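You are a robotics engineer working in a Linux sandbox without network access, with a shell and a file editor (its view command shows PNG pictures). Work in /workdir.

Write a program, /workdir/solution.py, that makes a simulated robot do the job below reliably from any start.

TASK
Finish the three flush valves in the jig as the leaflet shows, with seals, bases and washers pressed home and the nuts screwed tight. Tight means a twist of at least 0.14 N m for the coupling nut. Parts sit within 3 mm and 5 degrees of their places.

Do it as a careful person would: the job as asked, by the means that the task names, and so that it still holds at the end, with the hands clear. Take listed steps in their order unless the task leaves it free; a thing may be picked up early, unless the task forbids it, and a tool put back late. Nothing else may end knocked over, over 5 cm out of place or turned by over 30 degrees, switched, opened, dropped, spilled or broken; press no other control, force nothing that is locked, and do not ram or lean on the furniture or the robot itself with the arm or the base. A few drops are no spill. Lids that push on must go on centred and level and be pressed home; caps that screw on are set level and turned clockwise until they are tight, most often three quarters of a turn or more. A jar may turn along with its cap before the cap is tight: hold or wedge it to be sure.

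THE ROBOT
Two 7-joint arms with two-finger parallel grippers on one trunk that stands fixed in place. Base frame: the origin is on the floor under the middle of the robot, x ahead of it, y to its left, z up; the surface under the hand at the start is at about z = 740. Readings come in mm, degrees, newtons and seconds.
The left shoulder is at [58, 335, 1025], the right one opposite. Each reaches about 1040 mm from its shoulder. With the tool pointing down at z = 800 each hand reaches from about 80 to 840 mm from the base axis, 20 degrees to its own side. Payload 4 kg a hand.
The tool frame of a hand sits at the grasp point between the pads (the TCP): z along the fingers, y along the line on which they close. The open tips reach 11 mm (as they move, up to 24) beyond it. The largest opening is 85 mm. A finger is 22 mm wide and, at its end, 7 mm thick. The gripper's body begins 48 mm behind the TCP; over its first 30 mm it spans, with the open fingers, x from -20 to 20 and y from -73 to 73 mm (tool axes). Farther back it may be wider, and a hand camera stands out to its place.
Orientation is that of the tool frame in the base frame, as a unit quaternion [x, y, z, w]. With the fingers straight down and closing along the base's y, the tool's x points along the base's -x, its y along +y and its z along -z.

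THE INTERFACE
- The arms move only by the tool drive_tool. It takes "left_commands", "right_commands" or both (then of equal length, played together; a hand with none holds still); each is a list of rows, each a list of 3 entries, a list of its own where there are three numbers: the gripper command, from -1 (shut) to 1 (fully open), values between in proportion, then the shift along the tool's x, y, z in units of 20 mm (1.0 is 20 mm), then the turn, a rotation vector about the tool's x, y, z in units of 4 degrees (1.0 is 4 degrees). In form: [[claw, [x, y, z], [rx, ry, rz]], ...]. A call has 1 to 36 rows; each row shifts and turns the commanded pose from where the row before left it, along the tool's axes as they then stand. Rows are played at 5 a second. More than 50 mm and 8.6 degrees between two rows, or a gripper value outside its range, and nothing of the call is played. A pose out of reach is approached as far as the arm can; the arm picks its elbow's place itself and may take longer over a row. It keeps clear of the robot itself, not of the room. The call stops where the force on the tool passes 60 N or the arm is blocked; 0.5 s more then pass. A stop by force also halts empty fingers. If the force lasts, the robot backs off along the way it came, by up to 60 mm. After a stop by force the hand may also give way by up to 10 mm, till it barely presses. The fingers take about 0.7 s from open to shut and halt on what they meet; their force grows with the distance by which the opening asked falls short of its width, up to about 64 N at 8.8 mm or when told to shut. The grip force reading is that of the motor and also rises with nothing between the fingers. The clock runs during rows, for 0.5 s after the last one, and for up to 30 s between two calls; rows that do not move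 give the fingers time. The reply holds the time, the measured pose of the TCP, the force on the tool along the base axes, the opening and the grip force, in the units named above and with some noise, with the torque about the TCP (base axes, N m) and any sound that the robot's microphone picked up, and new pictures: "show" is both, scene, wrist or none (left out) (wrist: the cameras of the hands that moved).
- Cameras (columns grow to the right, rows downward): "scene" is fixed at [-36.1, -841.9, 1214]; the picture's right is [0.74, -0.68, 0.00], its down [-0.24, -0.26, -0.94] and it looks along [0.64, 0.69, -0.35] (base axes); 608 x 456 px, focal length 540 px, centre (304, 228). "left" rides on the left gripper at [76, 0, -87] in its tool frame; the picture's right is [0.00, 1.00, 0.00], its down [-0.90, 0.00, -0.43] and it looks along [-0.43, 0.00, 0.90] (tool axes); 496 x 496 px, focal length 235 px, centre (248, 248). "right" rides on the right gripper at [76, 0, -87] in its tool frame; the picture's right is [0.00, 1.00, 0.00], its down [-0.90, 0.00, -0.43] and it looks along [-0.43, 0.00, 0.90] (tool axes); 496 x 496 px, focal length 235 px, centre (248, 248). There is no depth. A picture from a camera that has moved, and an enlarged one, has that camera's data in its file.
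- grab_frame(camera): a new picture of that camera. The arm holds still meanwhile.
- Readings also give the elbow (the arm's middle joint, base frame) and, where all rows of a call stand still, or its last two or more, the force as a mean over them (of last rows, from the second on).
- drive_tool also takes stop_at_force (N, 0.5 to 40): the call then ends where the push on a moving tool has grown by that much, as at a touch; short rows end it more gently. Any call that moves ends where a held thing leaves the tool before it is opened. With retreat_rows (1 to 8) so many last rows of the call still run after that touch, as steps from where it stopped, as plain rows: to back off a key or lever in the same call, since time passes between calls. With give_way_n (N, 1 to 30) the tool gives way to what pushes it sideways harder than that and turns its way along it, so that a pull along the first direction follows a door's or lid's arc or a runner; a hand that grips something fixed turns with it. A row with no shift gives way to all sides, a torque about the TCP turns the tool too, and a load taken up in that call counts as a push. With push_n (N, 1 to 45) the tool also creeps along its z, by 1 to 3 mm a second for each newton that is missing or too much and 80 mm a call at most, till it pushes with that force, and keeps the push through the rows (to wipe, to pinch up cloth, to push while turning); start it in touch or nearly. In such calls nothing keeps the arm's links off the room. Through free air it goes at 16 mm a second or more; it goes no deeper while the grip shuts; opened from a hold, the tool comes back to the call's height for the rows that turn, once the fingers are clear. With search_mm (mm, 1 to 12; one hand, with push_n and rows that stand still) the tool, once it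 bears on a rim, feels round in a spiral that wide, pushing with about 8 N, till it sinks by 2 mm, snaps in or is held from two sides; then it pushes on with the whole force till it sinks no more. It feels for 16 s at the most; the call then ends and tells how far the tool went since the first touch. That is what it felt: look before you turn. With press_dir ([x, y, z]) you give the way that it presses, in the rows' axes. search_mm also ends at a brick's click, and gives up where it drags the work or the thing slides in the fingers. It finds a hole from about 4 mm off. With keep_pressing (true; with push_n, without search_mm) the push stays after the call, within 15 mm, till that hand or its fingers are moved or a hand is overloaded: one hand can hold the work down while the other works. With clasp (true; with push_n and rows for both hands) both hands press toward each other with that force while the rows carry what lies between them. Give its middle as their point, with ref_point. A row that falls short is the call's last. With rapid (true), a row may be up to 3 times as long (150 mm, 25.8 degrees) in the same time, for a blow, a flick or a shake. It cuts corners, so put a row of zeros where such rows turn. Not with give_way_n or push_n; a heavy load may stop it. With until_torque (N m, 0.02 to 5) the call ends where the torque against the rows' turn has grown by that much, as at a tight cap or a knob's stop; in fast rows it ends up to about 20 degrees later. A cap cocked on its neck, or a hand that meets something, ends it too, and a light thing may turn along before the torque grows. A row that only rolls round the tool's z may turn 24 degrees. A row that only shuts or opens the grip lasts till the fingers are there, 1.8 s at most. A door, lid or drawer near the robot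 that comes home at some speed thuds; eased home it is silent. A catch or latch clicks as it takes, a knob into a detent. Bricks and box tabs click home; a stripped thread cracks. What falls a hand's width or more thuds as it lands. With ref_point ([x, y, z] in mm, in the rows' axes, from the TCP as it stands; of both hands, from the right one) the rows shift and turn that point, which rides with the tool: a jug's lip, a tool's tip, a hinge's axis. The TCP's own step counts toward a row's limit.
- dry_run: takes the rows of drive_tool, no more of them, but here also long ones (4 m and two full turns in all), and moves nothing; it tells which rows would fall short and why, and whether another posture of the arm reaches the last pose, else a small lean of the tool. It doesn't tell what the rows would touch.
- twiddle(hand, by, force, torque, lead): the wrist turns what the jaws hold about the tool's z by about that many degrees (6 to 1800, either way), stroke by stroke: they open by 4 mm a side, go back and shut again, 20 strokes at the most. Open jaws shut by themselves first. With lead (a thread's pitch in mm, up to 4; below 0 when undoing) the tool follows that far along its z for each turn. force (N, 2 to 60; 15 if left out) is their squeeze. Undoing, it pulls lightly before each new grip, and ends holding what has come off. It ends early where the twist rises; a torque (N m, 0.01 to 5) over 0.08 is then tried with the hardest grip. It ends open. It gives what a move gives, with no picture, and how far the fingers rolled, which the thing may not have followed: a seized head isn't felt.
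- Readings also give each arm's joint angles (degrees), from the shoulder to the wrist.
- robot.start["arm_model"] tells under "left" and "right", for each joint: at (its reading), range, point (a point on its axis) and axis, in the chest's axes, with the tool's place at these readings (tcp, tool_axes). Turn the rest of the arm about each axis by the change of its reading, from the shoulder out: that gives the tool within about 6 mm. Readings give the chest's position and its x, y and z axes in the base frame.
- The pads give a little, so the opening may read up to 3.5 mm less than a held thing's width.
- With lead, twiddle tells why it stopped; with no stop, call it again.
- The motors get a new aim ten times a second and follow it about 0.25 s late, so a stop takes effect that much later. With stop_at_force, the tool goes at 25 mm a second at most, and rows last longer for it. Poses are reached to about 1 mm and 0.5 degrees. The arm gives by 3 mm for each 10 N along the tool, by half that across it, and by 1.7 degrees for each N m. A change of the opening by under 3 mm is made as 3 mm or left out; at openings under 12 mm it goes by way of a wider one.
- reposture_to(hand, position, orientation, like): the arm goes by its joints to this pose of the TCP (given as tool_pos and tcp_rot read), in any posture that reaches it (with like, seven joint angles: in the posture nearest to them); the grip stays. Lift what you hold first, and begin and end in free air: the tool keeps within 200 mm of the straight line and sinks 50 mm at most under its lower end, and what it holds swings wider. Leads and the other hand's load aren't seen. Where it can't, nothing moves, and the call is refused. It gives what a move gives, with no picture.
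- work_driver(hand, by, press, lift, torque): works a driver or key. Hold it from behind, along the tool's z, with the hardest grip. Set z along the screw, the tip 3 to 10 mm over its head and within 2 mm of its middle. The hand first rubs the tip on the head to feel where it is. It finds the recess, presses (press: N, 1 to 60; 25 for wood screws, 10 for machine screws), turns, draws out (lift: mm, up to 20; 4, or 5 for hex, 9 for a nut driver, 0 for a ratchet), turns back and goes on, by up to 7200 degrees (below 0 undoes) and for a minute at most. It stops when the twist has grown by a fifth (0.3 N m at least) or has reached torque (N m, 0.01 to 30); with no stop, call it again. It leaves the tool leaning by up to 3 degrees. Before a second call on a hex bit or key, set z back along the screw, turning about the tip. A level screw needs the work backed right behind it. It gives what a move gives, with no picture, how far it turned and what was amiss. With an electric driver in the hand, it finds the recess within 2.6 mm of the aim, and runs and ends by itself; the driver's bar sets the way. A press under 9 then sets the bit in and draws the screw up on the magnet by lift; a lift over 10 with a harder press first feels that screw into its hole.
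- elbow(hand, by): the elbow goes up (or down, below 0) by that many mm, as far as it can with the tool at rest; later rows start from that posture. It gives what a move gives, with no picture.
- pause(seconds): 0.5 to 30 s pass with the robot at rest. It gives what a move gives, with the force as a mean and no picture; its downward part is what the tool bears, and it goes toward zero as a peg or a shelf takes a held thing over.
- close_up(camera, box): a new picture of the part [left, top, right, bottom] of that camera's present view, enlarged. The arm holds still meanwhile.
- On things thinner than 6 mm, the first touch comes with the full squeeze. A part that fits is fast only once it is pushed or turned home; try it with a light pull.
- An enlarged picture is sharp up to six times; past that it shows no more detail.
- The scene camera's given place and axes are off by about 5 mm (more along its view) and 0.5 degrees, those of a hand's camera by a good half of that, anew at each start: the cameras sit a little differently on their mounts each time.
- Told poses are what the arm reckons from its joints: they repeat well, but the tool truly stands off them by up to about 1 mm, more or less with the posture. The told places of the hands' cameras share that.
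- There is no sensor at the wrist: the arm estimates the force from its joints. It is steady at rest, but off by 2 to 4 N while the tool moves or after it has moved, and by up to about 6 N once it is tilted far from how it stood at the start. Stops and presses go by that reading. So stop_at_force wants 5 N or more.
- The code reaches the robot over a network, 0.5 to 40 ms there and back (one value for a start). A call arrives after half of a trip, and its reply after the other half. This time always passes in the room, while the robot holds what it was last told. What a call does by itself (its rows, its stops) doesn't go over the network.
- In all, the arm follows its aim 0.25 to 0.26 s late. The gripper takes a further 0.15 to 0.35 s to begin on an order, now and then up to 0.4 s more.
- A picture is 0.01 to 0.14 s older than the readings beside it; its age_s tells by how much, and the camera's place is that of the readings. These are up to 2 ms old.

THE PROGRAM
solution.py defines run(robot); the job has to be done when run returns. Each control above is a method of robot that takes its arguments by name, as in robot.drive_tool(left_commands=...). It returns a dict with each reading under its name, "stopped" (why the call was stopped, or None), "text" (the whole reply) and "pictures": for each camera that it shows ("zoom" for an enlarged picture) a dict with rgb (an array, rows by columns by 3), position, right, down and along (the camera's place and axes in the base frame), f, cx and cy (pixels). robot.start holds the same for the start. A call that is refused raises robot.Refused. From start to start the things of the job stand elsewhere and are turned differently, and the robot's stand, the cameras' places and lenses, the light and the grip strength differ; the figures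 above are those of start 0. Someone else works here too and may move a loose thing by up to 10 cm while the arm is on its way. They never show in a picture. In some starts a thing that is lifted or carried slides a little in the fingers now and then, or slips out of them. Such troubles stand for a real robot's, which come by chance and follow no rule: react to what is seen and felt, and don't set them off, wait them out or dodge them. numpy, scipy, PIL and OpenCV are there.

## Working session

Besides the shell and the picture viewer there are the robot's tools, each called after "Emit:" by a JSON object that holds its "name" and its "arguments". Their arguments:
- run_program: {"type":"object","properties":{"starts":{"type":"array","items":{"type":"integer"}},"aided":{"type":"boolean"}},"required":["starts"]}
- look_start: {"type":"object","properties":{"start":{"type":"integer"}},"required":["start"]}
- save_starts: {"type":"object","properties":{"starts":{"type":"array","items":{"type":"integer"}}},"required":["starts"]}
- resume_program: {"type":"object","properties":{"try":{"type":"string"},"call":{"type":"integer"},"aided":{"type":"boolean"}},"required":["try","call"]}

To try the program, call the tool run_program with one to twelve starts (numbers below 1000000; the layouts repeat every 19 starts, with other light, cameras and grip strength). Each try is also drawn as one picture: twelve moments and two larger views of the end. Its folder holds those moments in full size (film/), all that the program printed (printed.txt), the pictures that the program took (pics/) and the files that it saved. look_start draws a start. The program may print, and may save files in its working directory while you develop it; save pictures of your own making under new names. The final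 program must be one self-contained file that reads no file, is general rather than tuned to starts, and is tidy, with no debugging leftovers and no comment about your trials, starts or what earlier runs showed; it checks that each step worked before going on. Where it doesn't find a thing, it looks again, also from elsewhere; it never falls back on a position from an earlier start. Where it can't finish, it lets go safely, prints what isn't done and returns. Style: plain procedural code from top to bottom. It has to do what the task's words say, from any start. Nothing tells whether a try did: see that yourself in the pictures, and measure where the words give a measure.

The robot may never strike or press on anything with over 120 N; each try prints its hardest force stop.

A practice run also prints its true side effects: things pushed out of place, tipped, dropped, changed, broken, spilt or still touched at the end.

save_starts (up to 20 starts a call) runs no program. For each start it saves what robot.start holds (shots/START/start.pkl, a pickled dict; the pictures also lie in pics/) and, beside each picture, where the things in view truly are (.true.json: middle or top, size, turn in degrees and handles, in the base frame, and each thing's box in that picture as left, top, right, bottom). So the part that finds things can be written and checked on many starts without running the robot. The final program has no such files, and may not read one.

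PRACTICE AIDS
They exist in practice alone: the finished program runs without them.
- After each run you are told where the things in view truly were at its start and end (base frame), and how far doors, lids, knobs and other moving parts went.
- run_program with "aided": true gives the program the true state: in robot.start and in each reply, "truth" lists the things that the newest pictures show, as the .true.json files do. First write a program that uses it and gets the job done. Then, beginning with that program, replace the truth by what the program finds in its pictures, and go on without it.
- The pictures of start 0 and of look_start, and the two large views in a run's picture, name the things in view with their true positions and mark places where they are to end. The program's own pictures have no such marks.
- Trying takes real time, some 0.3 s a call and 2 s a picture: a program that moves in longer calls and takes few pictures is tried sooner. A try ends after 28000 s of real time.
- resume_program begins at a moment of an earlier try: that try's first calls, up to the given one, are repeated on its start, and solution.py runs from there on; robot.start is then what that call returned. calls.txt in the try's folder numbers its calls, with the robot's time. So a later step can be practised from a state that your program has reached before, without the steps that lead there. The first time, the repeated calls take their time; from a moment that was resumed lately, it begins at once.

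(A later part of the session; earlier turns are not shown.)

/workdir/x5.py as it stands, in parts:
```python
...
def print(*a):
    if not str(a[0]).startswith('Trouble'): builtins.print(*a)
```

Emit:
{"name": "run_program", "arguments": {"starts": [148,149,150,151,152,153,154,155,156,157,158,159]}}

```text
start 148: the program ran to its end; ended at 1492 s after 857 calls; force stops 0; side effects: none; picture: runs/055_start148/film.png
truly, at the start (base frame, mm): unsealed flush valve middle [599.0, 485.0, 776.0], turned -91.0 degrees; unsealed flush valve middle [611.0, 374.0, 776.0], turned -88.0 degrees; unsealed flush valve middle [623.0, 263.0, 776.0], turned -85.0 degrees; orange seal middle [445.0, -188.0, 761.0], turned -88.0 degrees; valve base middle [815.0, -34.0, 782.0], turned -149.0 degrees; rubber washer middle [535.0, -185.0, 759.0], turned -88.0 degrees; coupling nut middle [636.0, -222.0, 750.0], turned 10.0 degrees; orange seal middle [450.0, -296.0, 761.0], turned -88.0 degrees; valve base middle [649.0, -338.0, 782.0], turned 13.0 degrees; rubber washer middle [540.0, -293.0, 759.0], turned -88.0 degrees; coupling nut middle [946.0, -437.0, 750.0], turned 42.0 degrees; orange seal middle [454.0, -404.0, 761.0], turned -88.0 degrees; valve base middle [467.0, -536.0, 782.0], turned 88.0 degrees; rubber washer middle [544.0, -401.0, 759.0], turned -88.0 degrees; coupling nut middle [672.0, -447.0, 750.0], turned -65.0 degrees; seal board middle [495.0, -295.0, 752.0], turned -88.0 degrees
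truly, at the end (base frame, mm): unsealed flush valve middle [649.0, 135.0, 910.0], turned -180.0 degrees; unsealed flush valve middle [649.0, 30.0, 910.0], turned 180.0 degrees; unsealed flush valve middle [650.0, -75.0, 909.0], turned 180.0 degrees; valve base middle [650.0, 135.0, 1003.0], turned -174.0 degrees; rubber washer middle [650.0, 135.0, 999.0], turned 26.0 degrees; coupling nut middle [650.0, -76.0, 1042.0], turned 16.0 degrees; orange seal middle [650.0, 29.0, 987.0], turned -134.0 degrees; valve base middle [650.0, 29.0, 1003.0], turned -8.0 degrees; rubber washer middle [650.0, 29.0, 999.0], turned 20.0 degrees; coupling nut middle [650.0, 134.0, 1043.0], turned 67.0 degrees; valve base middle [650.0, -76.0, 1003.0], turned 76.0 degrees; rubber washer middle [650.0, -76.0, 999.0], turned 7.0 degrees; coupling nut middle [650.0, 29.0, 1043.0], turned -42.0 degrees; seal board middle [495.0, -295.0, 752.0], turned -88.0 degrees; unsealed valve stem middle [649.0, 135.0, 896.0], slid to -0.5 (shut 0.0, open -32.0)
truly, parts that move: unsealed valve stem slides from 0 (shut) to -32 (open) mm: -0 at the start, -32 to 1.3 on the way, -0.5 at the end
Trouble: the base is not where it was seen
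All three valves are finished.

start 149: the program ran to its end; ended at 1521 s after 869 calls; force stops 0; side effects: none; picture: runs/055_start149/film.png
truly, at the start (base frame, mm): unsealed flush valve middle [599.0, 485.0, 776.0], turned -91.0 degrees; unsealed flush valve middle [611.0, 374.0, 776.0], turned -88.0 degrees; unsealed flush valve middle [623.0, 263.0, 776.0], turned -85.0 degrees; orange seal middle [434.0, -217.0, 761.0], turned -89.0 degrees; valve base middle [685.0, -253.0, 782.0], turned 117.0 degrees; rubber washer middle [524.0, -215.0, 759.0], turned -89.0 degrees; coupling nut middle [457.0, -69.0, 750.0], turned -179.0 degrees; orange seal middle [436.0, -325.0, 761.0], turned -89.0 degrees; valve base middle [820.0, -273.0, 782.0], turned 102.0 degrees; rubber washer middle [526.0, -323.0, 759.0], turned -89.0 degrees; coupling nut middle [553.0, 29.0, 750.0], turned -22.0 degrees; orange seal middle [438.0, -433.0, 761.0], turned -89.0 degrees; valve base middle [739.0, -542.0, 782.0], turned -141.0 degrees; rubber washer middle [528.0, -431.0, 759.0], turned -89.0 degrees; coupling nut middle [720.0, -400.0, 750.0], turned -114.0 degrees; unsealed valve stem middle [611.0, 262.0, 775.0], slid to -0.0 (shut 0.0, open -32.0)
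truly, at the end (base frame, mm): unsealed flush valve middle [649.0, 135.0, 910.0], turned -179.0 degrees; unsealed flush valve middle [650.0, 30.0, 909.0], turned -180.0 degrees; unsealed flush valve middle [650.0, -75.0, 909.0], turned 180.0 degrees; valve base middle [650.0, 135.0, 1003.0], turned 109.0 degrees; rubber washer middle [650.0, 135.0, 999.0], turned 10.0 degrees; coupling nut middle [649.0, 31.0, 1042.0], turned -163.0 degrees; valve base middle [649.0, 30.0, 1003.0], turned 87.0 degrees; rubber washer middle [649.0, 30.0, 999.0], turned 3.0 degrees; coupling nut middle [651.0, -74.0, 1042.0], turned -2.0 degrees; valve base middle [650.0, -74.0, 1003.0], turned -142.0 degrees; rubber washer middle [650.0, -74.0, 999.0], turned 19.0 degrees; coupling nut middle [651.0, 135.0, 1043.0], turned -104.0 degrees; seal board middle [481.0, -324.0, 752.0], turned -89.0 degrees; unsealed valve stem middle [649.0, 135.0, 897.0], slid to -0.4 (shut 0.0, open -32.0)
truly, parts that move: unsealed valve stem slides from 0 (shut) to -32 (open) mm: -0 at the start, -32 to 0.1 on the way, -0.4 at the end
All three valves are finished.

start 150: the program ran to its end; ended at 1541 s after 834 calls; force stops 0; side effects: none; picture: runs/055_start150/film.png
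truly, at the start (base frame, mm): unsealed flush valve middle [499.0, 485.0, 776.0], turned -91.0 degrees; unsealed flush valve middle [511.0, 374.0, 776.0], turned -88.0 degrees; unsealed flush valve middle [523.0, 263.0, 776.0], turned -85.0 degrees; orange seal middle [340.0, -226.0, 761.0], turned -92.0 degrees; valve base middle [733.0, -143.0, 782.0], turned -108.0 degrees; rubber washer middle [430.0, -229.0, 759.0], turned -92.0 degrees; coupling nut middle [564.0, -207.0, 750.0], turned 37.0 degrees; orange seal middle [336.0, -334.0, 761.0], turned -92.0 degrees; valve base middle [761.0, -334.0, 782.0], turned -163.0 degrees; rubber washer middle [426.0, -337.0, 759.0], turned -92.0 degrees; coupling nut middle [411.0, -35.0, 750.0], turned 174.0 degrees; orange seal middle [332.0, -442.0, 761.0], turned -92.0 degrees; valve base middle [602.0, -342.0, 782.0], turned 80.0 degrees; rubber washer middle [422.0, -445.0, 759.0], turned -92.0 degrees; coupling nut middle [803.0, -470.0, 750.0], turned 99.0 degrees; unsealed valve stem middle [511.0, 262.0, 775.0], slid to -0.0 (shut 0.0, open -32.0)
truly, at the end (base frame, mm): unsealed flush valve middle [550.0, 135.0, 909.0], turned -180.0 degrees; unsealed flush valve middle [550.0, 30.0, 909.0], turned 179.0 degrees; unsealed flush valve middle [550.0, -75.0, 909.0], turned 180.0 degrees; orange seal middle [550.0, 136.0, 987.0], turned 174.0 degrees; valve base middle [550.0, 136.0, 1003.0], turned -117.0 degrees; rubber washer middle [550.0, 136.0, 999.0], turned -170.0 degrees; coupling nut middle [551.0, 31.0, 1042.0], turned 57.0 degrees; orange seal middle [550.0, 31.0, 987.0], turned 171.0 degrees; valve base middle [550.0, -74.0, 1003.0], turned -176.0 degrees; rubber washer middle [551.0, 31.0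, 999.0], turned -161.0 degrees; coupling nut middle [550.0, -74.0, 1042.0], turned -171.0 degrees; orange seal middle [550.0, -75.0, 987.0], turned 172.0 degrees; valve base middle [551.0, 31.0, 1003.0], turned 79.0 degrees; rubber washer middle [550.0, -74.0, 999.0], turned -174.0 degrees; coupling nut middle [550.0, 136.0, 1042.0], turned 110.0 degrees; seal board middle [381.0, -335.0, 752.0], turned -92.0 degrees
truly, parts that move: unsealed valve stem slides from 0 (shut) to -32 (open) mm: -0 at the start, -32 to 0.1 on the way, -0.3 at the end
All three valves are finished.

start 151: the program ran to its end; ended at 1728 s after 932 calls; force stops 0; side effects: none; picture: runs/055_start151/film.png
truly, at the start (base frame, mm): unsealed flush valve middle [499.0, 485.0, 776.0], turned -91.0 degrees; unsealed flush valve middle [511.0, 374.0, 776.0], turned -88.0 degrees; unsealed flush valve middle [523.0, 263.0, 776.0], turned -85.0 degrees; orange seal middle [334.0, -172.0, 761.0], turned -91.0 degrees; valve base middle [787.0, -239.0, 782.0], turned -108.0 degrees; rubber washer middle [424.0, -174.0, 759.0], turned -91.0 degrees; coupling nut middle [719.0, -16.0, 750.0], turned -47.0 degrees; orange seal middle [332.0, -280.0, 761.0], turned -91.0 degrees; valve base middle [600.0, -309.0, 782.0], turned -71.0 degrees; rubber washer middle [422.0, -282.0, 759.0], turned -91.0 degrees; coupling nut middle [682.0, -164.0, 750.0], turned 20.0 degrees; orange seal middle [330.0, -388.0, 761.0], turned -91.0 degrees; valve base middle [735.0, -371.0, 782.0], turned -134.0 degrees; rubber washer middle [420.0, -390.0, 759.0], turned -91.0 degrees; coupling nut middle [467.0, -520.0, 750.0], turned 92.0 degrees; unsealed valve stem middle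 [511.0, 262.0, 775.0], slid to -0.0 (shut 0.0, open -32.0)
truly, at the end (base frame, mm): unsealed flush valve middle [550.0, 135.0, 909.0], turned -180.0 degrees; unsealed flush valve middle [550.0, 30.0, 909.0], turned -180.0 degrees; unsealed flush valve middle [550.0, -75.0, 909.0], turned -180.0 degrees; orange seal middle [551.0, 135.0, 987.0], turned -33.0 degrees; valve base middle [551.0, 136.0, 1003.0], turned -115.0 degrees; rubber washer middle [551.0, 136.0, 999.0], turned 12.0 degrees; coupling nut middle [549.0, -75.0, 1042.0], turned -86.0 degrees; orange seal middle [550.0, 31.0, 987.0], turned 170.0 degrees; valve base middle [550.0, 31.0, 1003.0], turned -152.0 degrees; rubber washer middle [550.0, 31.0, 999.0], turned 25.0 degrees; coupling nut middle [549.0, 31.0, 1042.0], turned -32.0 degrees; orange seal middle [550.0, -75.0, 987.0], turned 176.0 degrees; valve base middle [550.0, -75.0, 1003.0], turned -156.0 degrees; rubber washer middle [550.0, -75.0, 999.0], turned -2.0 degrees; coupling nut middle [551.0, 136.0, 1042.0], turned 104.0 degrees; unsealed valve stem middle [550.0, 135.0, 897.0], slid to -0.3 (shut 0.0, open -32.0)
truly, parts that move: unsealed valve stem slides from 0 (shut) to -32 (open) mm: -0 at the start, -32 to 0.1 on the way, -0.3 at the end
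Trouble: the right hand was stopped on its way
Trouble: the right hand was stopped on its way
All three valves are finished.

start 152: the program ran to its end; ended at 1481 s after 847 calls; force stops 0; side effects: none; picture: runs/055_start152/film.png
truly, at the start (base frame, mm): unsealed flush valve middle [599.0, 535.0, 776.0], turned -91.0 degrees; unsealed flush valve middle [611.0, 424.0, 776.0], turned -88.0 degrees; unsealed flush valve middle [623.0, 313.0, 776.0], turned -85.0 degrees; orange seal middle [432.0, -150.0, 761.0], turned -91.0 degrees; valve base middle [846.0, -28.0, 782.0], turned 122.0 degrees; rubber washer middle [522.0, -152.0, 759.0], turned -91.0 degrees; coupling nut middle [529.0, 158.0, 750.0], turned 70.0 degrees; orange seal middle [430.0, -258.0, 761.0], turned -91.0 degrees; valve base middle [655.0, -130.0, 782.0], turned 51.0 degrees; rubber washer middle [520.0, -260.0, 759.0], turned -91.0 degrees; coupling nut middle [758.0, -272.0, 750.0], turned -45.0 degrees; orange seal middle [427.0, -366.0, 761.0], turned -91.0 degrees; valve base middle [805.0, -440.0, 782.0], turned -133.0 degrees; rubber washer middle [517.0, -368.0, 759.0], turned -91.0 degrees; coupling nut middle [627.0, -425.0, 750.0], turned -103.0 degrees; unsealed valve stem middle [611.0, 312.0, 775.0], slid to -0.0 (shut 0.0, open -32.0)
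truly, at the end (base frame, mm): unsealed flush valve middle [650.0, 185.0, 909.0], turned -179.0 degrees; unsealed flush valve middle [650.0, 80.0, 909.0], turned 179.0 degrees; unsealed flush valve middle [650.0, -25.0, 909.0], turned -180.0 degrees; valve base middle [650.0, 185.0, 1003.0], turned 122.0 degrees; rubber washer middle [650.0, 185.0, 999.0], turned -150.0 degrees; coupling nut middle [651.0, -25.0, 1042.0], turned 84.0 degrees; valve base middle [650.0, 80.0, 1003.0], turned 36.0 degrees; rubber washer middle [650.0, 80.0, 999.0], turned -166.0 degrees; coupling nut middle [650.0, 80.0, 1042.0], turned -30.0 degrees; valve base middle [651.0, -25.0, 1003.0], turned -140.0 degrees; rubber washer middle [651.0, -25.0, 999.0], turned -166.0 degrees; coupling nut middle [650.0, 185.0, 1042.0], turned -83.0 degrees; unsealed valve stem middle [649.0, 185.0, 896.0], slid to -0.4 (shut 0.0, open -32.0); seal board middle [475.0, -259.0, 752.0], turned -91.0 degrees
truly, parts that move: unsealed valve stem slides from 0 (shut) to -32 (open) mm: -0 at the start, -32 to 0.2 on the way, -0.4 at the end
All three valves are finished.

start 153: the program ran to its end; ended at 1562 s after 844 calls; force stops 0; side effects: none; picture: runs/055_start153/film.png
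truly, at the start (base frame, mm): unsealed flush valve middle [449.0, 485.0, 776.0], turned -91.0 degrees; unsealed flush valve middle [461.0, 374.0, 776.0], turned -88.0 degrees; unsealed flush valve middle [473.0, 263.0, 776.0], turned -85.0 degrees; orange seal middle [279.0, -176.0, 761.0], turned -83.0 degrees; valve base middle [634.0, 9.0, 782.0], turned -26.0 degrees; rubber washer middle [369.0, -166.0, 759.0], turned -83.0 degrees; coupling nut middle [289.0, -40.0, 750.0], turned 162.0 degrees; orange seal middle [292.0, -284.0, 761.0], turned -83.0 degrees; valve base middle [682.0, -338.0, 782.0], turned 102.0 degrees; rubber washer middle [381.0, -273.0, 759.0], turned -83.0 degrees; coupling nut middle [579.0, -310.0, 750.0], turned -123.0 degrees; orange seal middle [304.0, -391.0, 761.0], turned -83.0 degrees; valve base middle [694.0, -191.0, 782.0], turned 158.0 degrees; rubber washer middle [394.0, -381.0, 759.0], turned -83.0 degrees; coupling nut middle [498.0, -433.0, 750.0], turned -76.0 degrees; seal board middle [336.0, -278.0, 752.0], turned -83.0 degrees
truly, at the end (base frame, mm): unsealed flush valve middle [500.0, 135.0, 909.0], turned 180.0 degrees; unsealed flush valve middle [499.0, -75.0, 910.0], turned 179.0 degrees; valve base middle [500.0, 135.0, 1003.0], turned -114.0 degrees; coupling nut middle [500.0, -76.0, 1043.0], turned -137.0 degrees; valve base middle [500.0, -76.0, 1003.0], turned 103.0 degrees; rubber washer middle [500.0, 29.0, 999.0], turned 16.0 degrees; coupling nut middle [500.0, 29.0, 1043.0], turned -106.0 degrees; valve base middle [500.0, 29.0, 1003.0], turned 135.0 degrees; rubber washer middle [500.0, -76.0, 999.0], turned -162.0 degrees; coupling nut middle [500.0, 135.0, 1042.0], turned -74.0 degrees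; unsealed valve stem middle [500.0, 135.0, 896.0], slid to -0.4 (shut 0.0, open -32.0); seal board middle [337.0, -278.0, 752.0], turned -83.0 degrees; unsealed valve stem middle [499.0, -75.0, 896.0], slid to -0.4 (shut 0.0, open -32.0)
truly, parts that move: unsealed valve stem slides from 0 (shut) to -32 (open) mm: -0 at the start, -32 to -0 on the way, -0.4 at the end
Trouble: the base is not where it was seen
All three valves are finished.

start 154: the program ran to its end; ended at 1486 s after 829 calls; force stops 0; side effects: none; picture: runs/055_start154/film.png
truly, at the start (base frame, mm): unsealed flush valve middle [549.0, 485.0, 776.0], turned -91.0 degrees; unsealed flush valve middle [561.0, 374.0, 776.0], turned -88.0 degrees; unsealed flush valve middle [573.0, 263.0, 776.0], turned -85.0 degrees; orange seal middle [397.0, -168.0, 761.0], turned -92.0 degrees; valve base middle [799.0, -305.0, 782.0], turned 17.0 degrees; rubber washer middle [486.0, -172.0, 759.0], turned -92.0 degrees; coupling nut middle [464.0, -61.0, 750.0], turned -73.0 degrees; orange seal middle [392.0, -276.0, 761.0], turned -92.0 degrees; valve base middle [861.0, -89.0, 782.0], turned -179.0 degrees; rubber washer middle [482.0, -280.0, 759.0], turned -92.0 degrees; coupling nut middle [587.0, -240.0, 750.0], turned 35.0 degrees; orange seal middle [388.0, -384.0, 761.0], turned -92.0 degrees; valve base middle [693.0, -483.0, 782.0], turned 68.0 degrees; rubber washer middle [477.0, -388.0, 759.0], turned -92.0 degrees; coupling nut middle [530.0, -527.0, 750.0], turned 65.0 degrees; seal board middle [437.0, -278.0, 752.0], turned -92.0 degrees
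truly, at the end (base frame, mm): unsealed flush valve middle [600.0, 135.0, 909.0], turned -179.0 degrees; unsealed flush valve middle [600.0, 30.0, 909.0], turned 178.0 degrees; unsealed flush valve middle [600.0, -75.0, 909.0], turned 180.0 degrees; valve base middle [601.0, 30.0, 1003.0], turned -4.0 degrees; rubber washer middle [600.0, 134.0, 999.0], turned 27.0 degrees; coupling nut middle [601.0, -76.0, 1042.0], turned -79.0 degrees; valve base middle [600.0, 134.0, 1003.0], turned -179.0 degrees; rubber washer middle [601.0, 30.0, 999.0], turned -2.0 degrees; coupling nut middle [601.0, 30.0, 1042.0], turned 35.0 degrees; valve base middle [601.0, -76.0, 1003.0], turned 44.0 degrees; rubber washer middle [601.0, -76.0, 999.0], turned -5.0 degrees; coupling nut middle [600.0, 134.0, 1042.0], turned 84.0 degrees; seal board middle [437.0, -278.0, 752.0], turned -92.0 degrees; unsealed valve stem middle [600.0, 135.0, 896.0], slid to -0.3 (shut 0.0, open -32.0); leaflet middle [779.0, 480.0, 873.0], turned -91.0 degrees
truly, parts that move: unsealed valve stem slides from 0 (shut) to -32 (open) mm: -0 at the start, -32 to -0 on the way, -0.3 at the end
All three valves are finished.

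start 155: the program ran to its end; ended at 1602 s after 858 calls; force stops 0; side effects: none; picture: runs/055_start155/film.png
truly, at the start (base frame, mm): unsealed flush valve middle [449.0, 485.0, 776.0], turned -91.0 degrees; unsealed flush valve middle [461.0, 374.0, 776.0], turned -88.0 degrees; unsealed flush valve middle [473.0, 263.0, 776.0], turned -85.0 degrees; orange seal middle [296.0, -160.0, 761.0], turned -93.0 degrees; valve base middle [620.0, -61.0, 782.0], turned 29.0 degrees; rubber washer middle [386.0, -165.0, 759.0], turned -93.0 degrees; coupling nut middle [324.0, -16.0, 750.0], turned 51.0 degrees; orange seal middle [291.0, -268.0, 761.0], turned -93.0 degrees; valve base middle [620.0, -222.0, 782.0], turned 22.0 degrees; rubber washer middle [381.0, -272.0, 759.0], turned -93.0 degrees; coupling nut middle [509.0, -203.0, 750.0], turned 75.0 degrees; orange seal middle [285.0, -376.0, 761.0], turned -93.0 degrees; valve base middle [662.0, -362.0, 782.0], turned -34.0 degrees; rubber washer middle [375.0, -380.0, 759.0], turned -93.0 degrees; coupling nut middle [535.0, -400.0, 750.0], turned 104.0 degrees; seal board middle [336.0, -270.0, 752.0], turned -93.0 degrees
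truly, at the end (base frame, mm): unsealed flush valve middle [499.0, 135.0, 910.0], turned -178.0 degrees; unsealed flush valve middle [500.0, -75.0, 909.0], turned 179.0 degrees; valve base middle [500.0, 136.0, 1003.0], turned 14.0 degrees; rubber washer middle [500.0, 136.0, 999.0], turned 21.0 degrees; coupling nut middle [502.0, -74.0, 1042.0], turned 64.0 degrees; valve base middle [500.0, 31.0, 1003.0], turned -1.0 degrees; valve base middle [501.0, -74.0, 1003.0], turned -71.0 degrees; rubber washer middle [501.0, -74.0, 999.0], turned 162.0 degrees; coupling nut middle [501.0, 136.0, 1043.0], turned 123.0 degrees; unsealed valve stem middle [499.0, 135.0, 897.0], slid to -0.4 (shut 0.0, open -32.0); seal board middle [336.0, -270.0, 752.0], turned -93.0 degrees; unsealed valve stem middle [500.0, -75.0, 897.0], slid to -0.3 (shut 0.0, open -32.0); leaflet middle [761.0, 428.0, 873.0], turned -97.0 degrees
truly, parts that move: unsealed valve stem slides from 0 (shut) to -32 (open) mm: -0 at the start, -32 to 0.1 on the way, -0.3 at the end
Trouble: the base is not where it was seen
All three valves are finished.

start 156: the program ran to its end; ended at 1532 s after 873 calls; force stops 0; side effects: none; picture: runs/055_start156/film.png
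truly, at the start (base frame, mm): unsealed flush valve middle [549.0, 535.0, 776.0], turned -91.0 degrees; unsealed flush valve middle [561.0, 424.0, 776.0], turned -88.0 degrees; unsealed flush valve middle [573.0, 313.0, 776.0], turned -85.0 degrees; orange seal middle [374.0, -183.0, 761.0], turned -88.0 degrees; valve base middle [814.0, 46.0, 782.0], turned -87.0 degrees; rubber washer middle [464.0, -180.0, 759.0], turned -88.0 degrees; coupling nut middle [472.0, -74.0, 750.0], turned -34.0 degrees; orange seal middle [378.0, -291.0, 761.0], turned -88.0 degrees; valve base middle [689.0, -178.0, 782.0], turned -104.0 degrees; rubber washer middle [468.0, -288.0, 759.0], turned -88.0 degrees; coupling nut middle [562.0, -300.0, 750.0], turned -66.0 degrees; orange seal middle [382.0, -399.0, 761.0], turned -88.0 degrees; valve base middle [528.0, -498.0, 782.0], turned 88.0 degrees; rubber washer middle [472.0, -396.0, 759.0], turned -88.0 degrees; coupling nut middle [686.0, -359.0, 750.0], turned -137.0 degrees; seal board middle [423.0, -289.0, 752.0], turned -88.0 degrees
truly, at the end (base frame, mm): unsealed flush valve middle [600.0, 185.0, 909.0], turned -179.0 degrees; unsealed flush valve middle [599.0, 80.0, 910.0], turned 180.0 degrees; unsealed flush valve middle [600.0, -25.0, 909.0], turned 180.0 degrees; valve base middle [600.0, 184.0, 1003.0], turned -101.0 degrees; rubber washer middle [600.0, 184.0, 999.0], turned 9.0 degrees; coupling nut middle [600.0, -27.0, 1042.0], turned -27.0 degrees; valve base middle [600.0, 79.0, 1003.0], turned -106.0 degrees; rubber washer middle [600.0, 79.0, 999.0], turned 18.0 degrees; coupling nut middle [600.0, 78.0, 1043.0], turned -54.0 degrees; valve base middle [600.0, -26.0, 1003.0], turned 62.0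 degrees; rubber washer middle [600.0, -26.0, 999.0], turned 1.0 degrees; coupling nut middle [600.0, 184.0, 1042.0], turned -132.0 degrees; unsealed valve stem middle [600.0, 185.0, 896.0], slid to -0.3 (shut 0.0, open -32.0); seal board middle [423.0, -289.0, 752.0], turned -88.0 degrees; unsealed valve stem middle [599.0, 80.0, 897.0], slid to -0.4 (shut 0.0, open -32.0)
truly, parts that move: unsealed valve stem slides from 0 (shut) to -32 (open) mm: -0 at the start, -32 to 0.1 on the way, -0.4 at the end
All three valves are finished.

start 157: the program ran to its end; ended at 1557 s after 826 calls; force stops 0; side effects: none; picture: runs/055_start157/film.png
truly, at the start (base frame, mm): unsealed flush valve middle [449.0, 485.0, 776.0], turned -91.0 degrees; unsealed flush valve middle [461.0, 374.0, 776.0], turned -88.0 degrees; unsealed flush valve middle [473.0, 263.0, 776.0], turned -85.0 degrees; orange seal middle [348.0, -258.0, 761.0], turned -102.0 degrees; valve base middle [700.0, -365.0, 782.0], turned -56.0 degrees; rubber washer middle [436.0, -278.0, 759.0], turned -102.0 degrees; coupling nut middle [378.0, -98.0, 750.0], turned -163.0 degrees; orange seal middle [325.0, -364.0, 761.0], turned -102.0 degrees; valve base middle [687.0, -12.0, 782.0], turned -60.0 degrees; rubber washer middle [412.0, -383.0, 759.0], turned -102.0 degrees; coupling nut middle [700.0, -220.0, 750.0], turned -22.0 degrees; orange seal middle [301.0, -469.0, 761.0], turned -102.0 degrees; valve base middle [624.0, -548.0, 782.0], turned -39.0 degrees; rubber washer middle [389.0, -489.0, 759.0], turned -102.0 degrees; coupling nut middle [591.0, -310.0, 750.0], turned 20.0 degrees; seal board middle [369.0, -373.0, 752.0], turned -102.0 degrees
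truly, at the end (base frame, mm): unsealed flush valve middle [500.0, 135.0, 909.0], turned -179.0 degrees; unsealed flush valve middle [500.0, -75.0, 909.0], turned 180.0 degrees; valve base middle [500.0, 30.0, 1003.0], turned -76.0 degrees; rubber washer middle [500.0, 135.0, 999.0], turned -166.0 degrees; coupling nut middle [501.0, -74.0, 1042.0], turned -100.0 degrees; valve base middle [500.0, 135.0, 1003.0], turned -65.0 degrees; rubber washer middle [500.0, 30.0, 999.0], turned -1.0 degrees; coupling nut middle [501.0, 30.0, 1042.0], turned -21.0 degrees; coupling nut middle [500.0, 135.0, 1042.0], turned 33.0 degrees; seal board middle [369.0, -373.0, 752.0], turned -102.0 degrees; unsealed valve stem middle [499.0, 135.0, 896.0], slid to -0.4 (shut 0.0, open -32.0); unsealed valve stem middle [500.0, -75.0, 897.0], slid to -0.3 (shut 0.0, open -32.0); leaflet middle [786.0, 455.0, 873.0], turned -98.0 degrees
truly, parts that move: unsealed valve stem slides from 0 (shut) to -32 (open) mm: -0 at the start, -32 to 0.2 on the way, -0.3 at the end
All three valves are finished.

start 158: the program ran to its end; ended at 1529 s after 850 calls; force stops 0; side effects: none; picture: runs/055_start158/film.png
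truly, at the start (base frame, mm): unsealed flush valve middle [499.0, 585.0, 776.0], turned -91.0 degrees; unsealed flush valve middle [511.0, 474.0, 776.0], turned -88.0 degrees; unsealed flush valve middle [523.0, 363.0, 776.0], turned -85.0 degrees; orange seal middle [350.0, -102.0, 761.0], turned -90.0 degrees; valve base middle [719.0, 92.0, 782.0], turned 177.0 degrees; rubber washer middle [440.0, -102.0, 759.0], turned -90.0 degrees; coupling nut middle [440.0, 118.0, 750.0], turned 30.0 degrees; orange seal middle [350.0, -210.0, 761.0], turned -90.0 degrees; valve base middle [587.0, -227.0, 782.0], turned -79.0 degrees; rubber washer middle [440.0, -210.0, 759.0], turned -90.0 degrees; coupling nut middle [600.0, -105.0, 750.0], turned 82.0 degrees; orange seal middle [350.0, -318.0, 761.0], turned -90.0 degrees; valve base middle [550.0, -364.0, 782.0], turned -101.0 degrees; rubber washer middle [440.0, -318.0, 759.0], turned -90.0 degrees; coupling nut middle [447.0, -437.0, 750.0], turned -133.0 degrees; unsealed valve stem middle [511.0, 362.0, 775.0], slid to -0.0 (shut 0.0, open -32.0)
truly, at the end (base frame, mm): unsealed flush valve middle [550.0, 235.0, 909.0], turned 180.0 degrees; unsealed flush valve middle [550.0, 130.0, 909.0], turned 179.0 degrees; unsealed flush valve middle [549.0, 25.0, 910.0], turned -180.0 degrees; orange seal middle [550.0, 234.0, 987.0], turned -25.0 degrees; valve base middle [551.0, 234.0, 1003.0], turned -178.0 degrees; rubber washer middle [551.0, 234.0, 999.0], turned 36.0 degrees; coupling nut middle [550.0, 25.0, 1043.0], turned 51.0 degrees; orange seal middle [550.0, 130.0, 987.0], turned 6.0 degrees; valve base middle [550.0, 130.0, 1003.0], turned -84.0 degrees; rubber washer middle [550.0, 130.0,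 999.0], turned 4.0 degrees; coupling nut middle [551.0, 130.0, 1042.0], turned 88.0 degrees; valve base middle [550.0, 25.0, 1003.0], turned -100.0 degrees; rubber washer middle [550.0, 25.0, 999.0], turned 21.0 degrees; coupling nut middle [551.0, 234.0, 1042.0], turned -148.0 degrees; unsealed valve stem middle [549.0, 235.0, 897.0], slid to -0.3 (shut 0.0, open -32.0); unsealed valve stem middle [550.0, 130.0, 896.0], slid to -0.3 (shut 0.0, open -32.0)
truly, parts that move: unsealed valve stem slides from 0 (shut) to -32 (open) mm: -0 at the start, -32 to 0.1 on the way, -0.3 at the end
All three valves are finished.

start 159: the program ran to its end; ended at 1534 s after 828 calls; force stops 0; side effects: none; picture: runs/055_start159/film.png
truly, at the start (base frame, mm): unsealed flush valve middle [499.0, 435.0, 776.0], turned -91.0 degrees; unsealed flush valve middle [511.0, 324.0, 776.0], turned -88.0 degrees; unsealed flush valve middle [523.0, 213.0, 776.0], turned -85.0 degrees; orange seal middle [358.0, -233.0, 761.0], turned -90.0 degrees; valve base middle [711.0, -163.0, 782.0], turned -8.0 degrees; rubber washer middle [448.0, -233.0, 759.0], turned -90.0 degrees; coupling nut middle [534.0, -399.0, 750.0], turned 87.0 degrees; orange seal middle [358.0, -341.0, 761.0], turned -90.0 degrees; valve base middle [759.0, -292.0, 782.0], turned 55.0 degrees; rubber washer middle [448.0, -341.0, 759.0], turned -90.0 degrees; coupling nut middle [396.0, -108.0, 750.0], turned 18.0 degrees; orange seal middle [357.0, -449.0, 761.0], turned -90.0 degrees; valve base middle [689.0, -436.0, 782.0], turned 165.0 degrees; rubber washer middle [447.0, -449.0, 759.0], turned -90.0 degrees; coupling nut middle [544.0, -522.0, 750.0], turned -58.0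 degrees; seal board middle [403.0, -341.0, 752.0], turned -90.0 degrees
truly, at the end (base frame, mm): unsealed flush valve middle [550.0, 85.0, 909.0], turned -180.0 degrees; unsealed flush valve middle [550.0, -125.0, 909.0], turned 179.0 degrees; valve base middle [549.0, 85.0, 1003.0], turned -36.0 degrees; rubber washer middle [549.0, 85.0, 999.0], turned -5.0 degrees; coupling nut middle [549.0, 86.0, 1042.0], turned -67.0 degrees; seal board middle [403.0, -341.0, 752.0], turned -90.0 degrees; unsealed valve stem middle [550.0, -125.0, 896.0], slid to -0.3 (shut 0.0, open -32.0); unsealed valve stem middle [549.0, 85.0, 896.0], slid to -0.4 (shut 0.0, open -32.0)
truly, parts that move: unsealed valve stem slides from 0 (shut) to -32 (open) mm: -0 at the start, -32 to 0.2 on the way, -0.4 at the end
All three valves are finished.
```

```bash
cd /workdir; cmp solution.py runs/055_start151/solution.py && echo same; ls runs/055_start151 runs/055_start151/film | head -40; cat runs/055_start151/printed.txt; awk '{d=$2-p; p=$2; if ($4=="reposture_to" && (d<1.2 || d>9)) print $0, "dt", d}' runs/055_start151/calls.txt | head -40
```

```text
same
runs/055_start151:
calls.txt
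film
film.png
pics
printed.txt
solution.py

runs/055_start151/film:
00_0s.png
01_71s.png
02_107s.png
03_172s.png
04_248s.png
05_414s.png
06_581s.png
07_861s.png
08_1009s.png
09_1246s.png
10_1458s.png
11_1728s.png
Trouble: the right hand was stopped on its way
Trouble: the right hand was stopped on its way
All three valves are finished.
23 70.9 s reposture_to dt 27.5
186 393.1 s reposture_to dt 19.7
241 485.3 s reposture_to dt 9.3
275 542.6 s reposture_to dt 9.1
363 699.9 s reposture_to dt 27.3
366 712.6 s reposture_to dt 11.7
401 771.0 s reposture_to dt 11.9
```

View /workdir/runs/055_start151/film.png

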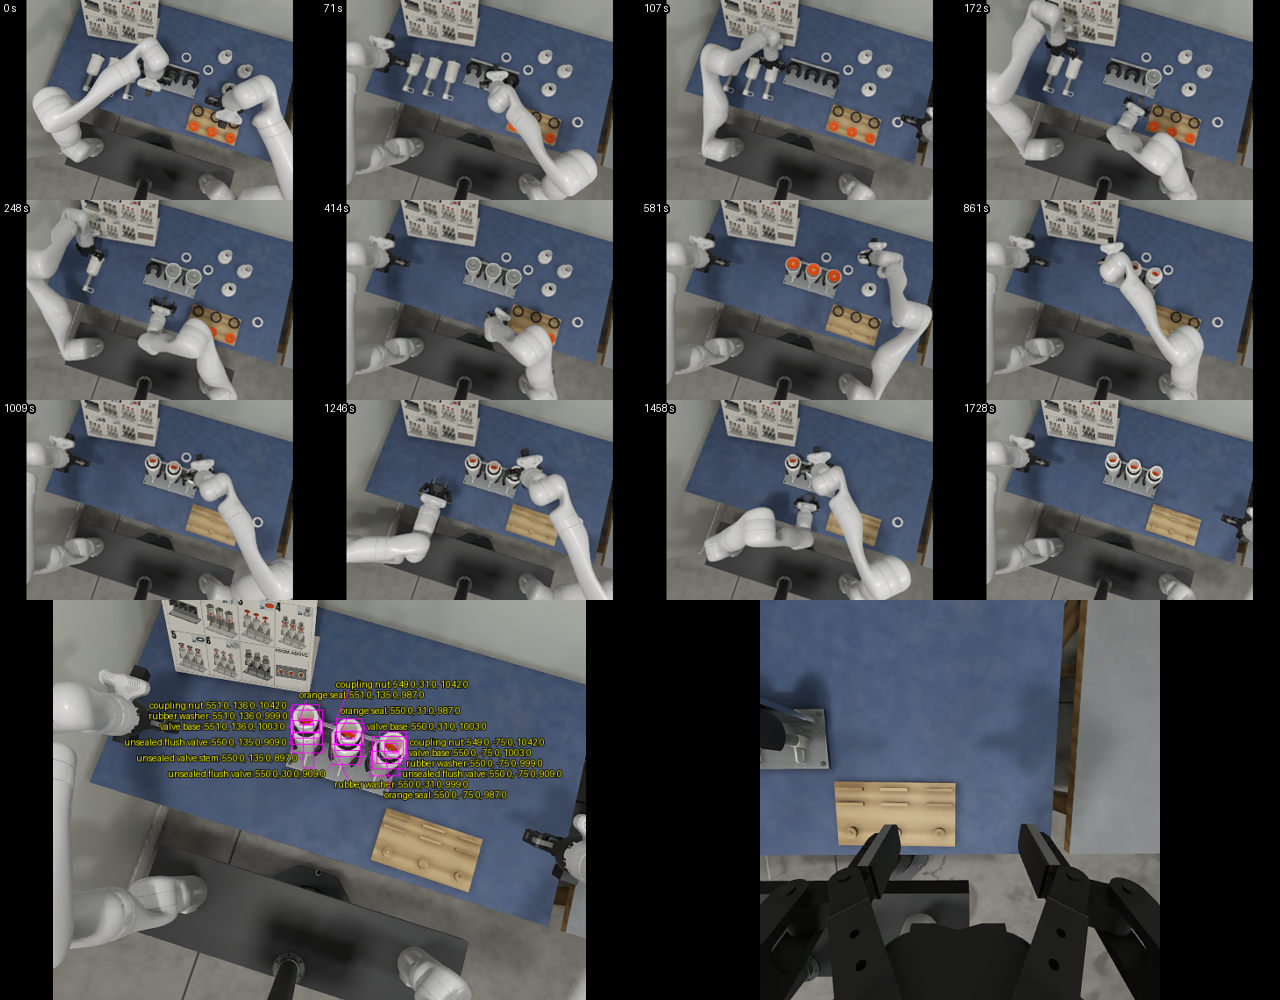

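```bash
cd /workdir; cp solution.py tmp/final_055.py; awk '{printf "%s:%s:%s ", $1,$2,substr($4,1,4)} NR%12==0{print ""}' <(sed -n '170,215p;355,375p' runs/055_start151/calls.txt); echo; ls runs/055_start151/pics | grep -v json | tr '\n' ' ' | cut -c1-1500
```

```text
170:345.4:repo 171:348.5:repo 172:351.6:repo 173:352.7:paus 174:352.7:grab 175:355.8:repo 176:358.6:repo 177:359.6:paus 178:359.6:grab 179:362.6:repo 180:365.2:repo 181:368.0:repo 
182:370.2:repo 183:372.4:repo 184:373.4:paus 185:373.4:grab 186:393.1:repo 187:394.2:paus 188:394.2:grab 189:402.9:repo 190:403.9:paus 191:403.9:clos 192:407.6:repo 193:408.6:paus 
194:408.6:clos 195:409.9:driv 196:410.7:driv 197:412.6:driv 198:413.3:driv 199:414.1:driv 200:416.1:driv 201:417.3:driv 202:418.8:driv 203:420.4:repo 204:422.3:repo 205:424.2:repo 
206:425.3:paus 207:425.3:clos 208:425.4:clos 209:427.0:driv 210:428.3:driv 211:429.1:driv 212:430.1:paus 213:431.6:driv 214:431.6:clos 215:433.5:driv 355:659.2:repo 356:661.2:repo 
357:663.6:repo 358:666.4:repo 359:669.0:repo 360:671.5:repo 361:672.5:paus 362:672.6:grab 363:699.9:repo 364:700.9:paus 365:700.9:grab 366:712.6:repo 367:713.6:paus 368:713.7:clos 
369:715.0:driv 370:716.9:driv 371:717.7:driv 372:718.4:driv 373:720.4:driv 374:721.5:driv 375:722.9:driv 
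000_left.png 000_right.png 000_scene.png 006_left.png 011_right.png 018_left.png 029_right.png 033_right.png 044_left.png 048_left.png 052_zoom.png 067_zoom.png 076_zoom.png 085_zoom.png 090_zoom.png 097_left.png 100_zoom.png 114_zoom.png 121_zoom.png 125_zoom.png 130_zoom.png 135_zoom.png 141_left.png 145_zoom.png 158_zoom.png 166_zoom.png 169_zoom.png 174_zoom.png 182_right.png 187_zoom.png 202_left.png 207_right.png 212_left.png 219_right.png 223_right.png 226_zoom.png 229_zoom.png 243_zoom.png 244_zoom.png 250_zoom.png 262_zoom.png 267_right.png 271_zoom.png 282_zoom.png 283_zoom.png 290_zoom.png 297_zoom.png 302_right.png 306_zoom.png 317_zoom.png 318_zoom.png 324_zoom.png 332_zoom.png 336_right.png 340_zoom.png 353_zoom.png 354_zoom.png 368_zoom.png 374_right.png 377_zoom.png 389_left.png 394_right.png 398_left.png 406_right.png 410_right.png 413_zoom.png 425_zoom.png 426_zoom.png 441_zoom.png 446_right.png 449_zoom.png 460_zoom.png 461_zoom.png 477_zoom.png 482_right.png 486_zoom.png 499_zoom.png 500_zoom.png 508_zoom.png 522_zoom.png 527_right.png 530_zoom.png 545_zoom.png 546_zoom.png 555_zoom.png 571_zoom.png 577_right.png 580_zoom.png 592_zoom.png 593_zoom.png 602_zoom.png 616_zoom.png 620_right.png 623_zoom.png 649_zoom.png 650_zoom.png 725_zoom.png 726_zoom.png 734_zoom.png 735_zoom.png 746_right.png 750_zoom.png 773_zoom.png 774_zoom.png 842_zoom.png 843_zoom.png 851_zoom.png 852_zoom.png 865_right.png 868_zoom.png 890_zoom.png 891_zoom.png 960_zoom.png 961_zoom
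```

```bash
cd /workdir; python3 - <<'EOF'
import cv2,numpy as np,glob
ims=[]
for s in range(148,160):
    im=cv2.imread(sorted(glob.glob(f'runs/055_start{s}/film/11_*'))[0])
    im=cv2.resize(im,(426,320),interpolation=cv2.INTER_AREA);cv2.putText(im,str(s),(5,18),0,0.6,(0,255,255),2);ims.append(im)
cv2.imwrite('tmp/m.png',np.vstack([np.hstack(ims[k:k+4]) for k in (0,4,8)]))
EOF
```

```text
(no output)
```

View /workdir/tmp/m.png

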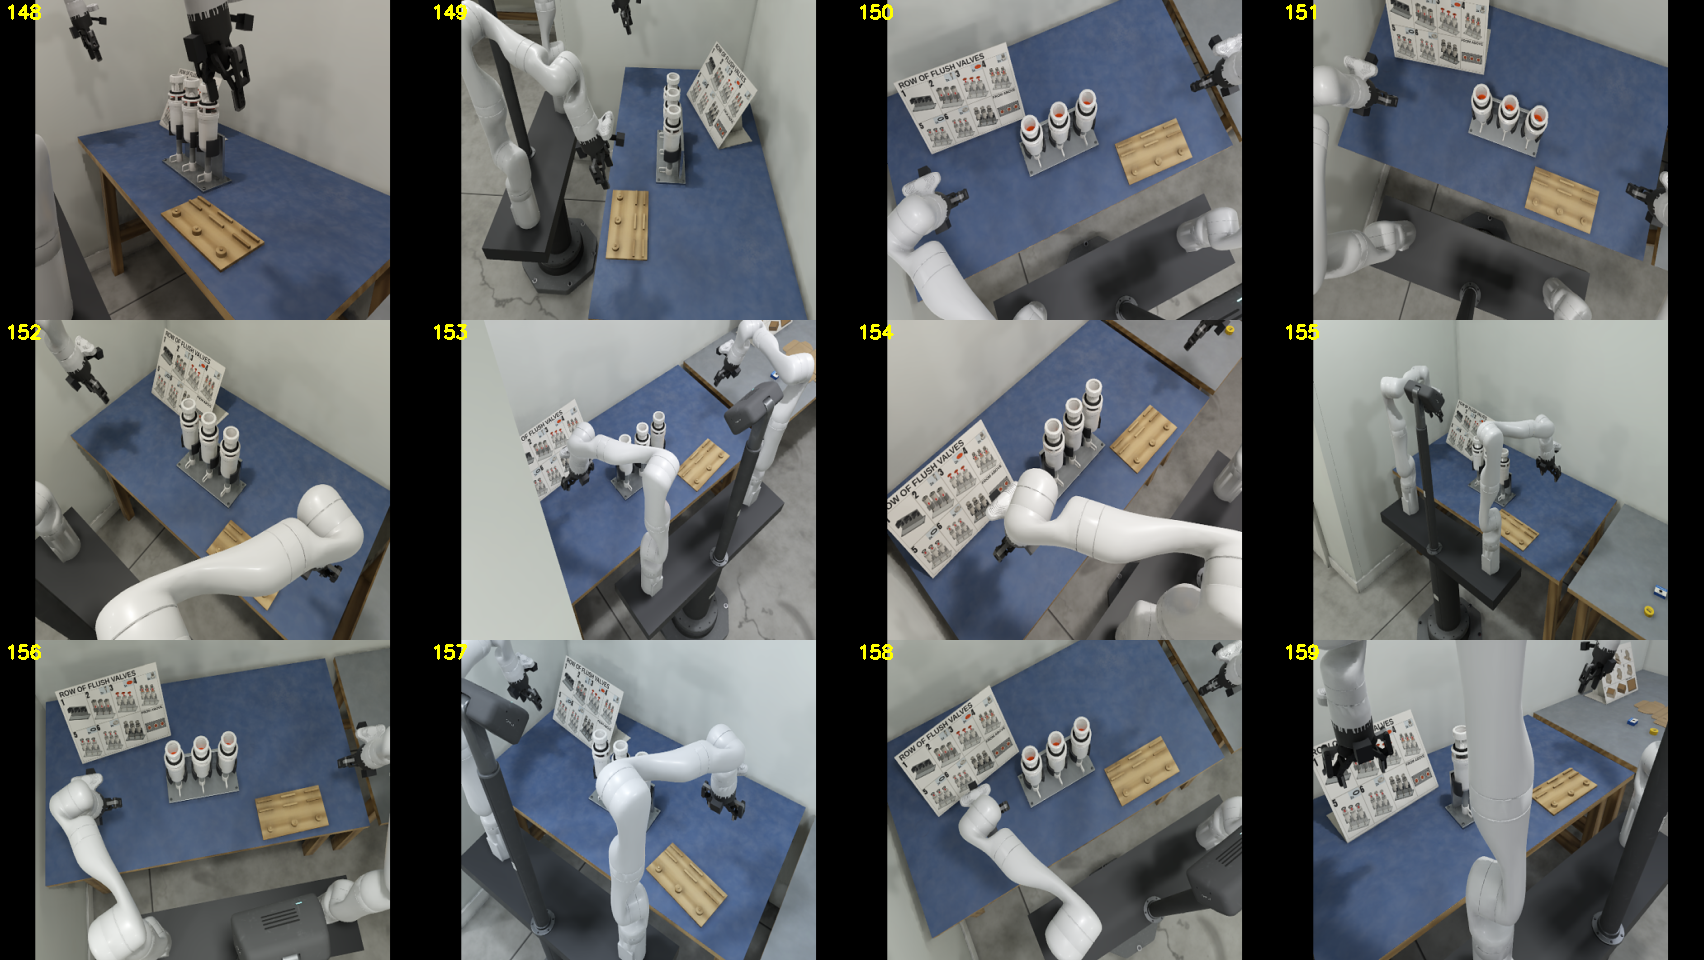

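```bash
cd /workdir; awk '{printf "%s:%s:%s ", $1,$2,substr($4,1,4)} NR%12==0{print ""}' <(sed -n '150,170p;335,355p' runs/055_start151/calls.txt); echo; cat > solution.py <<'EOF'
import numpy as np, cv2
def run(robot):
    print('\n'.join(l for l in robot.start['text'].split('\n') if not l.startswith(('left_','chest')))[:900])
EOF
```

```text
150:313.1:paus 151:313.1:grab 152:319.8:driv 153:322.2:repo 154:323.2:paus 155:323.3:clos 156:324.5:driv 157:325.3:driv 158:327.2:driv 159:327.9:driv 160:329.8:driv 161:330.9:driv 
162:332.4:driv 163:334.4:repo 164:336.4:repo 165:337.5:driv 166:338.4:driv 167:341.1:repo 168:342.2:paus 169:342.2:grab 170:345.4:repo 335:627.4:driv 336:629.4:driv 337:630.1:driv 
338:631.9:driv 339:633.1:driv 340:634.5:driv 341:638.1:repo 342:639.6:driv 343:640.5:driv 344:641.8:repo 345:642.8:paus 346:642.9:grab 347:645.6:repo 348:648.4:repo 349:649.4:paus 
350:649.4:grab 351:652.7:repo 352:655.6:repo 353:656.6:paus 354:656.6:grab 355:659.2:repo 
```

Emit:
{"name": "resume_program", "arguments": {"try": "055_start151", "call": 164}}

```text
start 151: the program ran to its end; ended at 336 s after 0 calls; force stops 0; side effects: none; picture: runs/056_start151/film.png
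truly, at the start (base frame, mm): unsealed flush valve middle [499.0, 485.0, 776.0], turned -91.0 degrees; unsealed flush valve middle [511.0, 374.0, 776.0], turned -88.0 degrees; unsealed flush valve middle [523.0, 263.0, 776.0], turned -85.0 degrees; orange seal middle [334.0, -172.0, 761.0], turned -91.0 degrees; valve base middle [787.0, -239.0, 782.0], turned -108.0 degrees; rubber washer middle [424.0, -174.0, 759.0], turned -91.0 degrees; coupling nut middle [719.0, -16.0, 750.0], turned -47.0 degrees; orange seal middle [332.0, -280.0, 761.0], turned -91.0 degrees; valve base middle [600.0, -309.0, 782.0], turned -71.0 degrees; rubber washer middle [422.0, -282.0, 759.0], turned -91.0 degrees; coupling nut middle [682.0, -164.0, 750.0], turned 20.0 degrees; orange seal middle [330.0, -388.0, 761.0], turned -91.0 degrees; valve base middle [735.0, -371.0, 782.0], turned -134.0 degrees; rubber washer middle [420.0, -390.0, 759.0], turned -91.0 degrees; coupling nut middle [467.0, -520.0, 750.0], turned 92.0 degrees; unsealed valve stem middle [511.0, 262.0, 775.0], slid to -0.0 (shut 0.0, open -32.0)
truly, at the end (base frame, mm): unsealed flush valve middle [550.0, 135.0, 909.0], turned -180.0 degrees; unsealed flush valve middle [550.0, 30.0, 909.0], turned 180.0 degrees; unsealed flush valve middle [550.0, -75.0, 909.0], turned 178.0 degrees; orange seal middle [345.0, -73.0, 742.0], turned -57.0 degrees; valve base middle [787.0, -239.0, 782.0], turned -108.0 degrees; rubber washer middle [424.0, -174.0, 759.0], turned -91.0 degrees; coupling nut middle [719.0, -16.0, 750.0], turned -47.0 degrees; orange seal middle [332.0, -280.0, 761.0], turned -91.0 degrees; valve base middle [600.0, -309.0, 782.0], turned -71.0 degrees; rubber washer middle [422.0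, -282.0, 759.0], turned -91.0 degrees; coupling nut middle [682.0, -164.0, 750.0], turned 20.0 degrees; orange seal middle [330.0, -388.0, 761.0], turned -91.0 degrees; valve base middle [735.0, -371.0, 782.0], turned -134.0 degrees; rubber washer middle [420.0, -390.0, 759.0], turned -91.0 degrees; coupling nut middle [467.0, -520.0, 750.0], turned 92.0 degrees; unsealed valve stem middle [550.0, -75.0, 896.0], slid to -0.4 (shut 0.0, open -32.0)
truly, parts that move: unsealed valve stem slides from 0 (shut) to -32 (open) mm: -0 at the start, -32 to 0.1 on the way, -0.4 at the end
t: 336.4
right_tool_pos: [355.0, -84.0, 993.6]
right_tcp_rot: [0.884, -0.414, 0.197, 0.093]
right_ft_force: [0.4, 0.5, -1.6]
right_torque: [-0.41, 0.06, -0.18]
right_width: 47.9
right_finger_force: 0.0
right_joint angles: [54.8, 18.3, -4.9, 100.4, 26.4, 72.4, -120.3]
right_elbow: [140.1, -226.1, 1424.9]
heard: thud
stopped (right hand): the held thing left the tool; the commanded pose is now the measured one
```

Emit:
{"name": "resume_program", "arguments": {"try": "055_start151", "call": 341}}

```text
start 151: the program ran to its end; ended at 641 s after 0 calls; force stops 0; side effects: vj base2 is still touched; picture: runs/057_start151/film.png
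truly, at the start (base frame, mm): unsealed flush valve middle [499.0, 485.0, 776.0], turned -91.0 degrees; unsealed flush valve middle [511.0, 374.0, 776.0], turned -88.0 degrees; unsealed flush valve middle [523.0, 263.0, 776.0], turned -85.0 degrees; orange seal middle [334.0, -172.0, 761.0], turned -91.0 degrees; valve base middle [787.0, -239.0, 782.0], turned -108.0 degrees; rubber washer middle [424.0, -174.0, 759.0], turned -91.0 degrees; coupling nut middle [719.0, -16.0, 750.0], turned -47.0 degrees; orange seal middle [332.0, -280.0, 761.0], turned -91.0 degrees; valve base middle [600.0, -309.0, 782.0], turned -71.0 degrees; rubber washer middle [422.0, -282.0, 759.0], turned -91.0 degrees; coupling nut middle [682.0, -164.0, 750.0], turned 20.0 degrees; orange seal middle [330.0, -388.0, 761.0], turned -91.0 degrees; valve base middle [735.0, -371.0, 782.0], turned -134.0 degrees; rubber washer middle [420.0, -390.0, 759.0], turned -91.0 degrees; coupling nut middle [467.0, -520.0, 750.0], turned 92.0 degrees; unsealed valve stem middle [511.0, 262.0, 775.0], slid to -0.0 (shut 0.0, open -32.0)
truly, at the end (base frame, mm): unsealed flush valve middle [550.0, 135.0, 909.0], turned 170.0 degrees; unsealed flush valve middle [548.0, 30.0, 910.0], turned -178.0 degrees; unsealed flush valve middle [550.0, -75.0, 909.0], turned 178.0 degrees; orange seal middle [467.0, 75.0, 747.0], turned -174.0 degrees; valve base middle [550.0, 135.0, 1003.0], turned -103.0 degrees; rubber washer middle [424.0, -174.0, 759.0], turned -91.0 degrees; coupling nut middle [719.0, -16.0, 750.0], turned -47.0 degrees; orange seal middle [548.0, 29.0, 988.0], turned 172.0 degrees; valve base middle [599.0, -309.0, 1193.0], turned -71.0 degrees; rubber washer middle [422.0,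 -282.0, 759.0], turned -91.0 degrees; coupling nut middle [682.0, -164.0, 750.0], turned 20.0 degrees; orange seal middle [336.0, -329.0, 750.0], turned -118.0 degrees; valve base middle [735.0, -371.0, 782.0], turned -134.0 degrees; rubber washer middle [420.0, -390.0, 759.0], turned -91.0 degrees; coupling nut middle [467.0, -520.0, 750.0], turned 92.0 degrees; unsealed valve stem middle [550.0, 135.0, 896.0], slid to -0.2 (shut 0.0, open -32.0)
truly, parts that move: unsealed valve stem slides from 0 (shut) to -32 (open) mm: -0 at the start, -0.8 to -0 on the way, -0.2 at the end
t: 641.0
right_tool_pos: [596.0, -310.0, 1218.1]
right_tcp_rot: [0.961, 0.169, 0.216, -0.033]
right_ft_force: [0.6, 0.5, -1.9]
right_torque: [-0.2, 0.06, -0.13]
right_width: 46.4
right_finger_force: 51.2
right_joint angles: [-19.4, 15.9, -24.1, 63.1, -0.5, 78.0, 17.5]
right_elbow: [164.1, -373.1, 1429.9]
```

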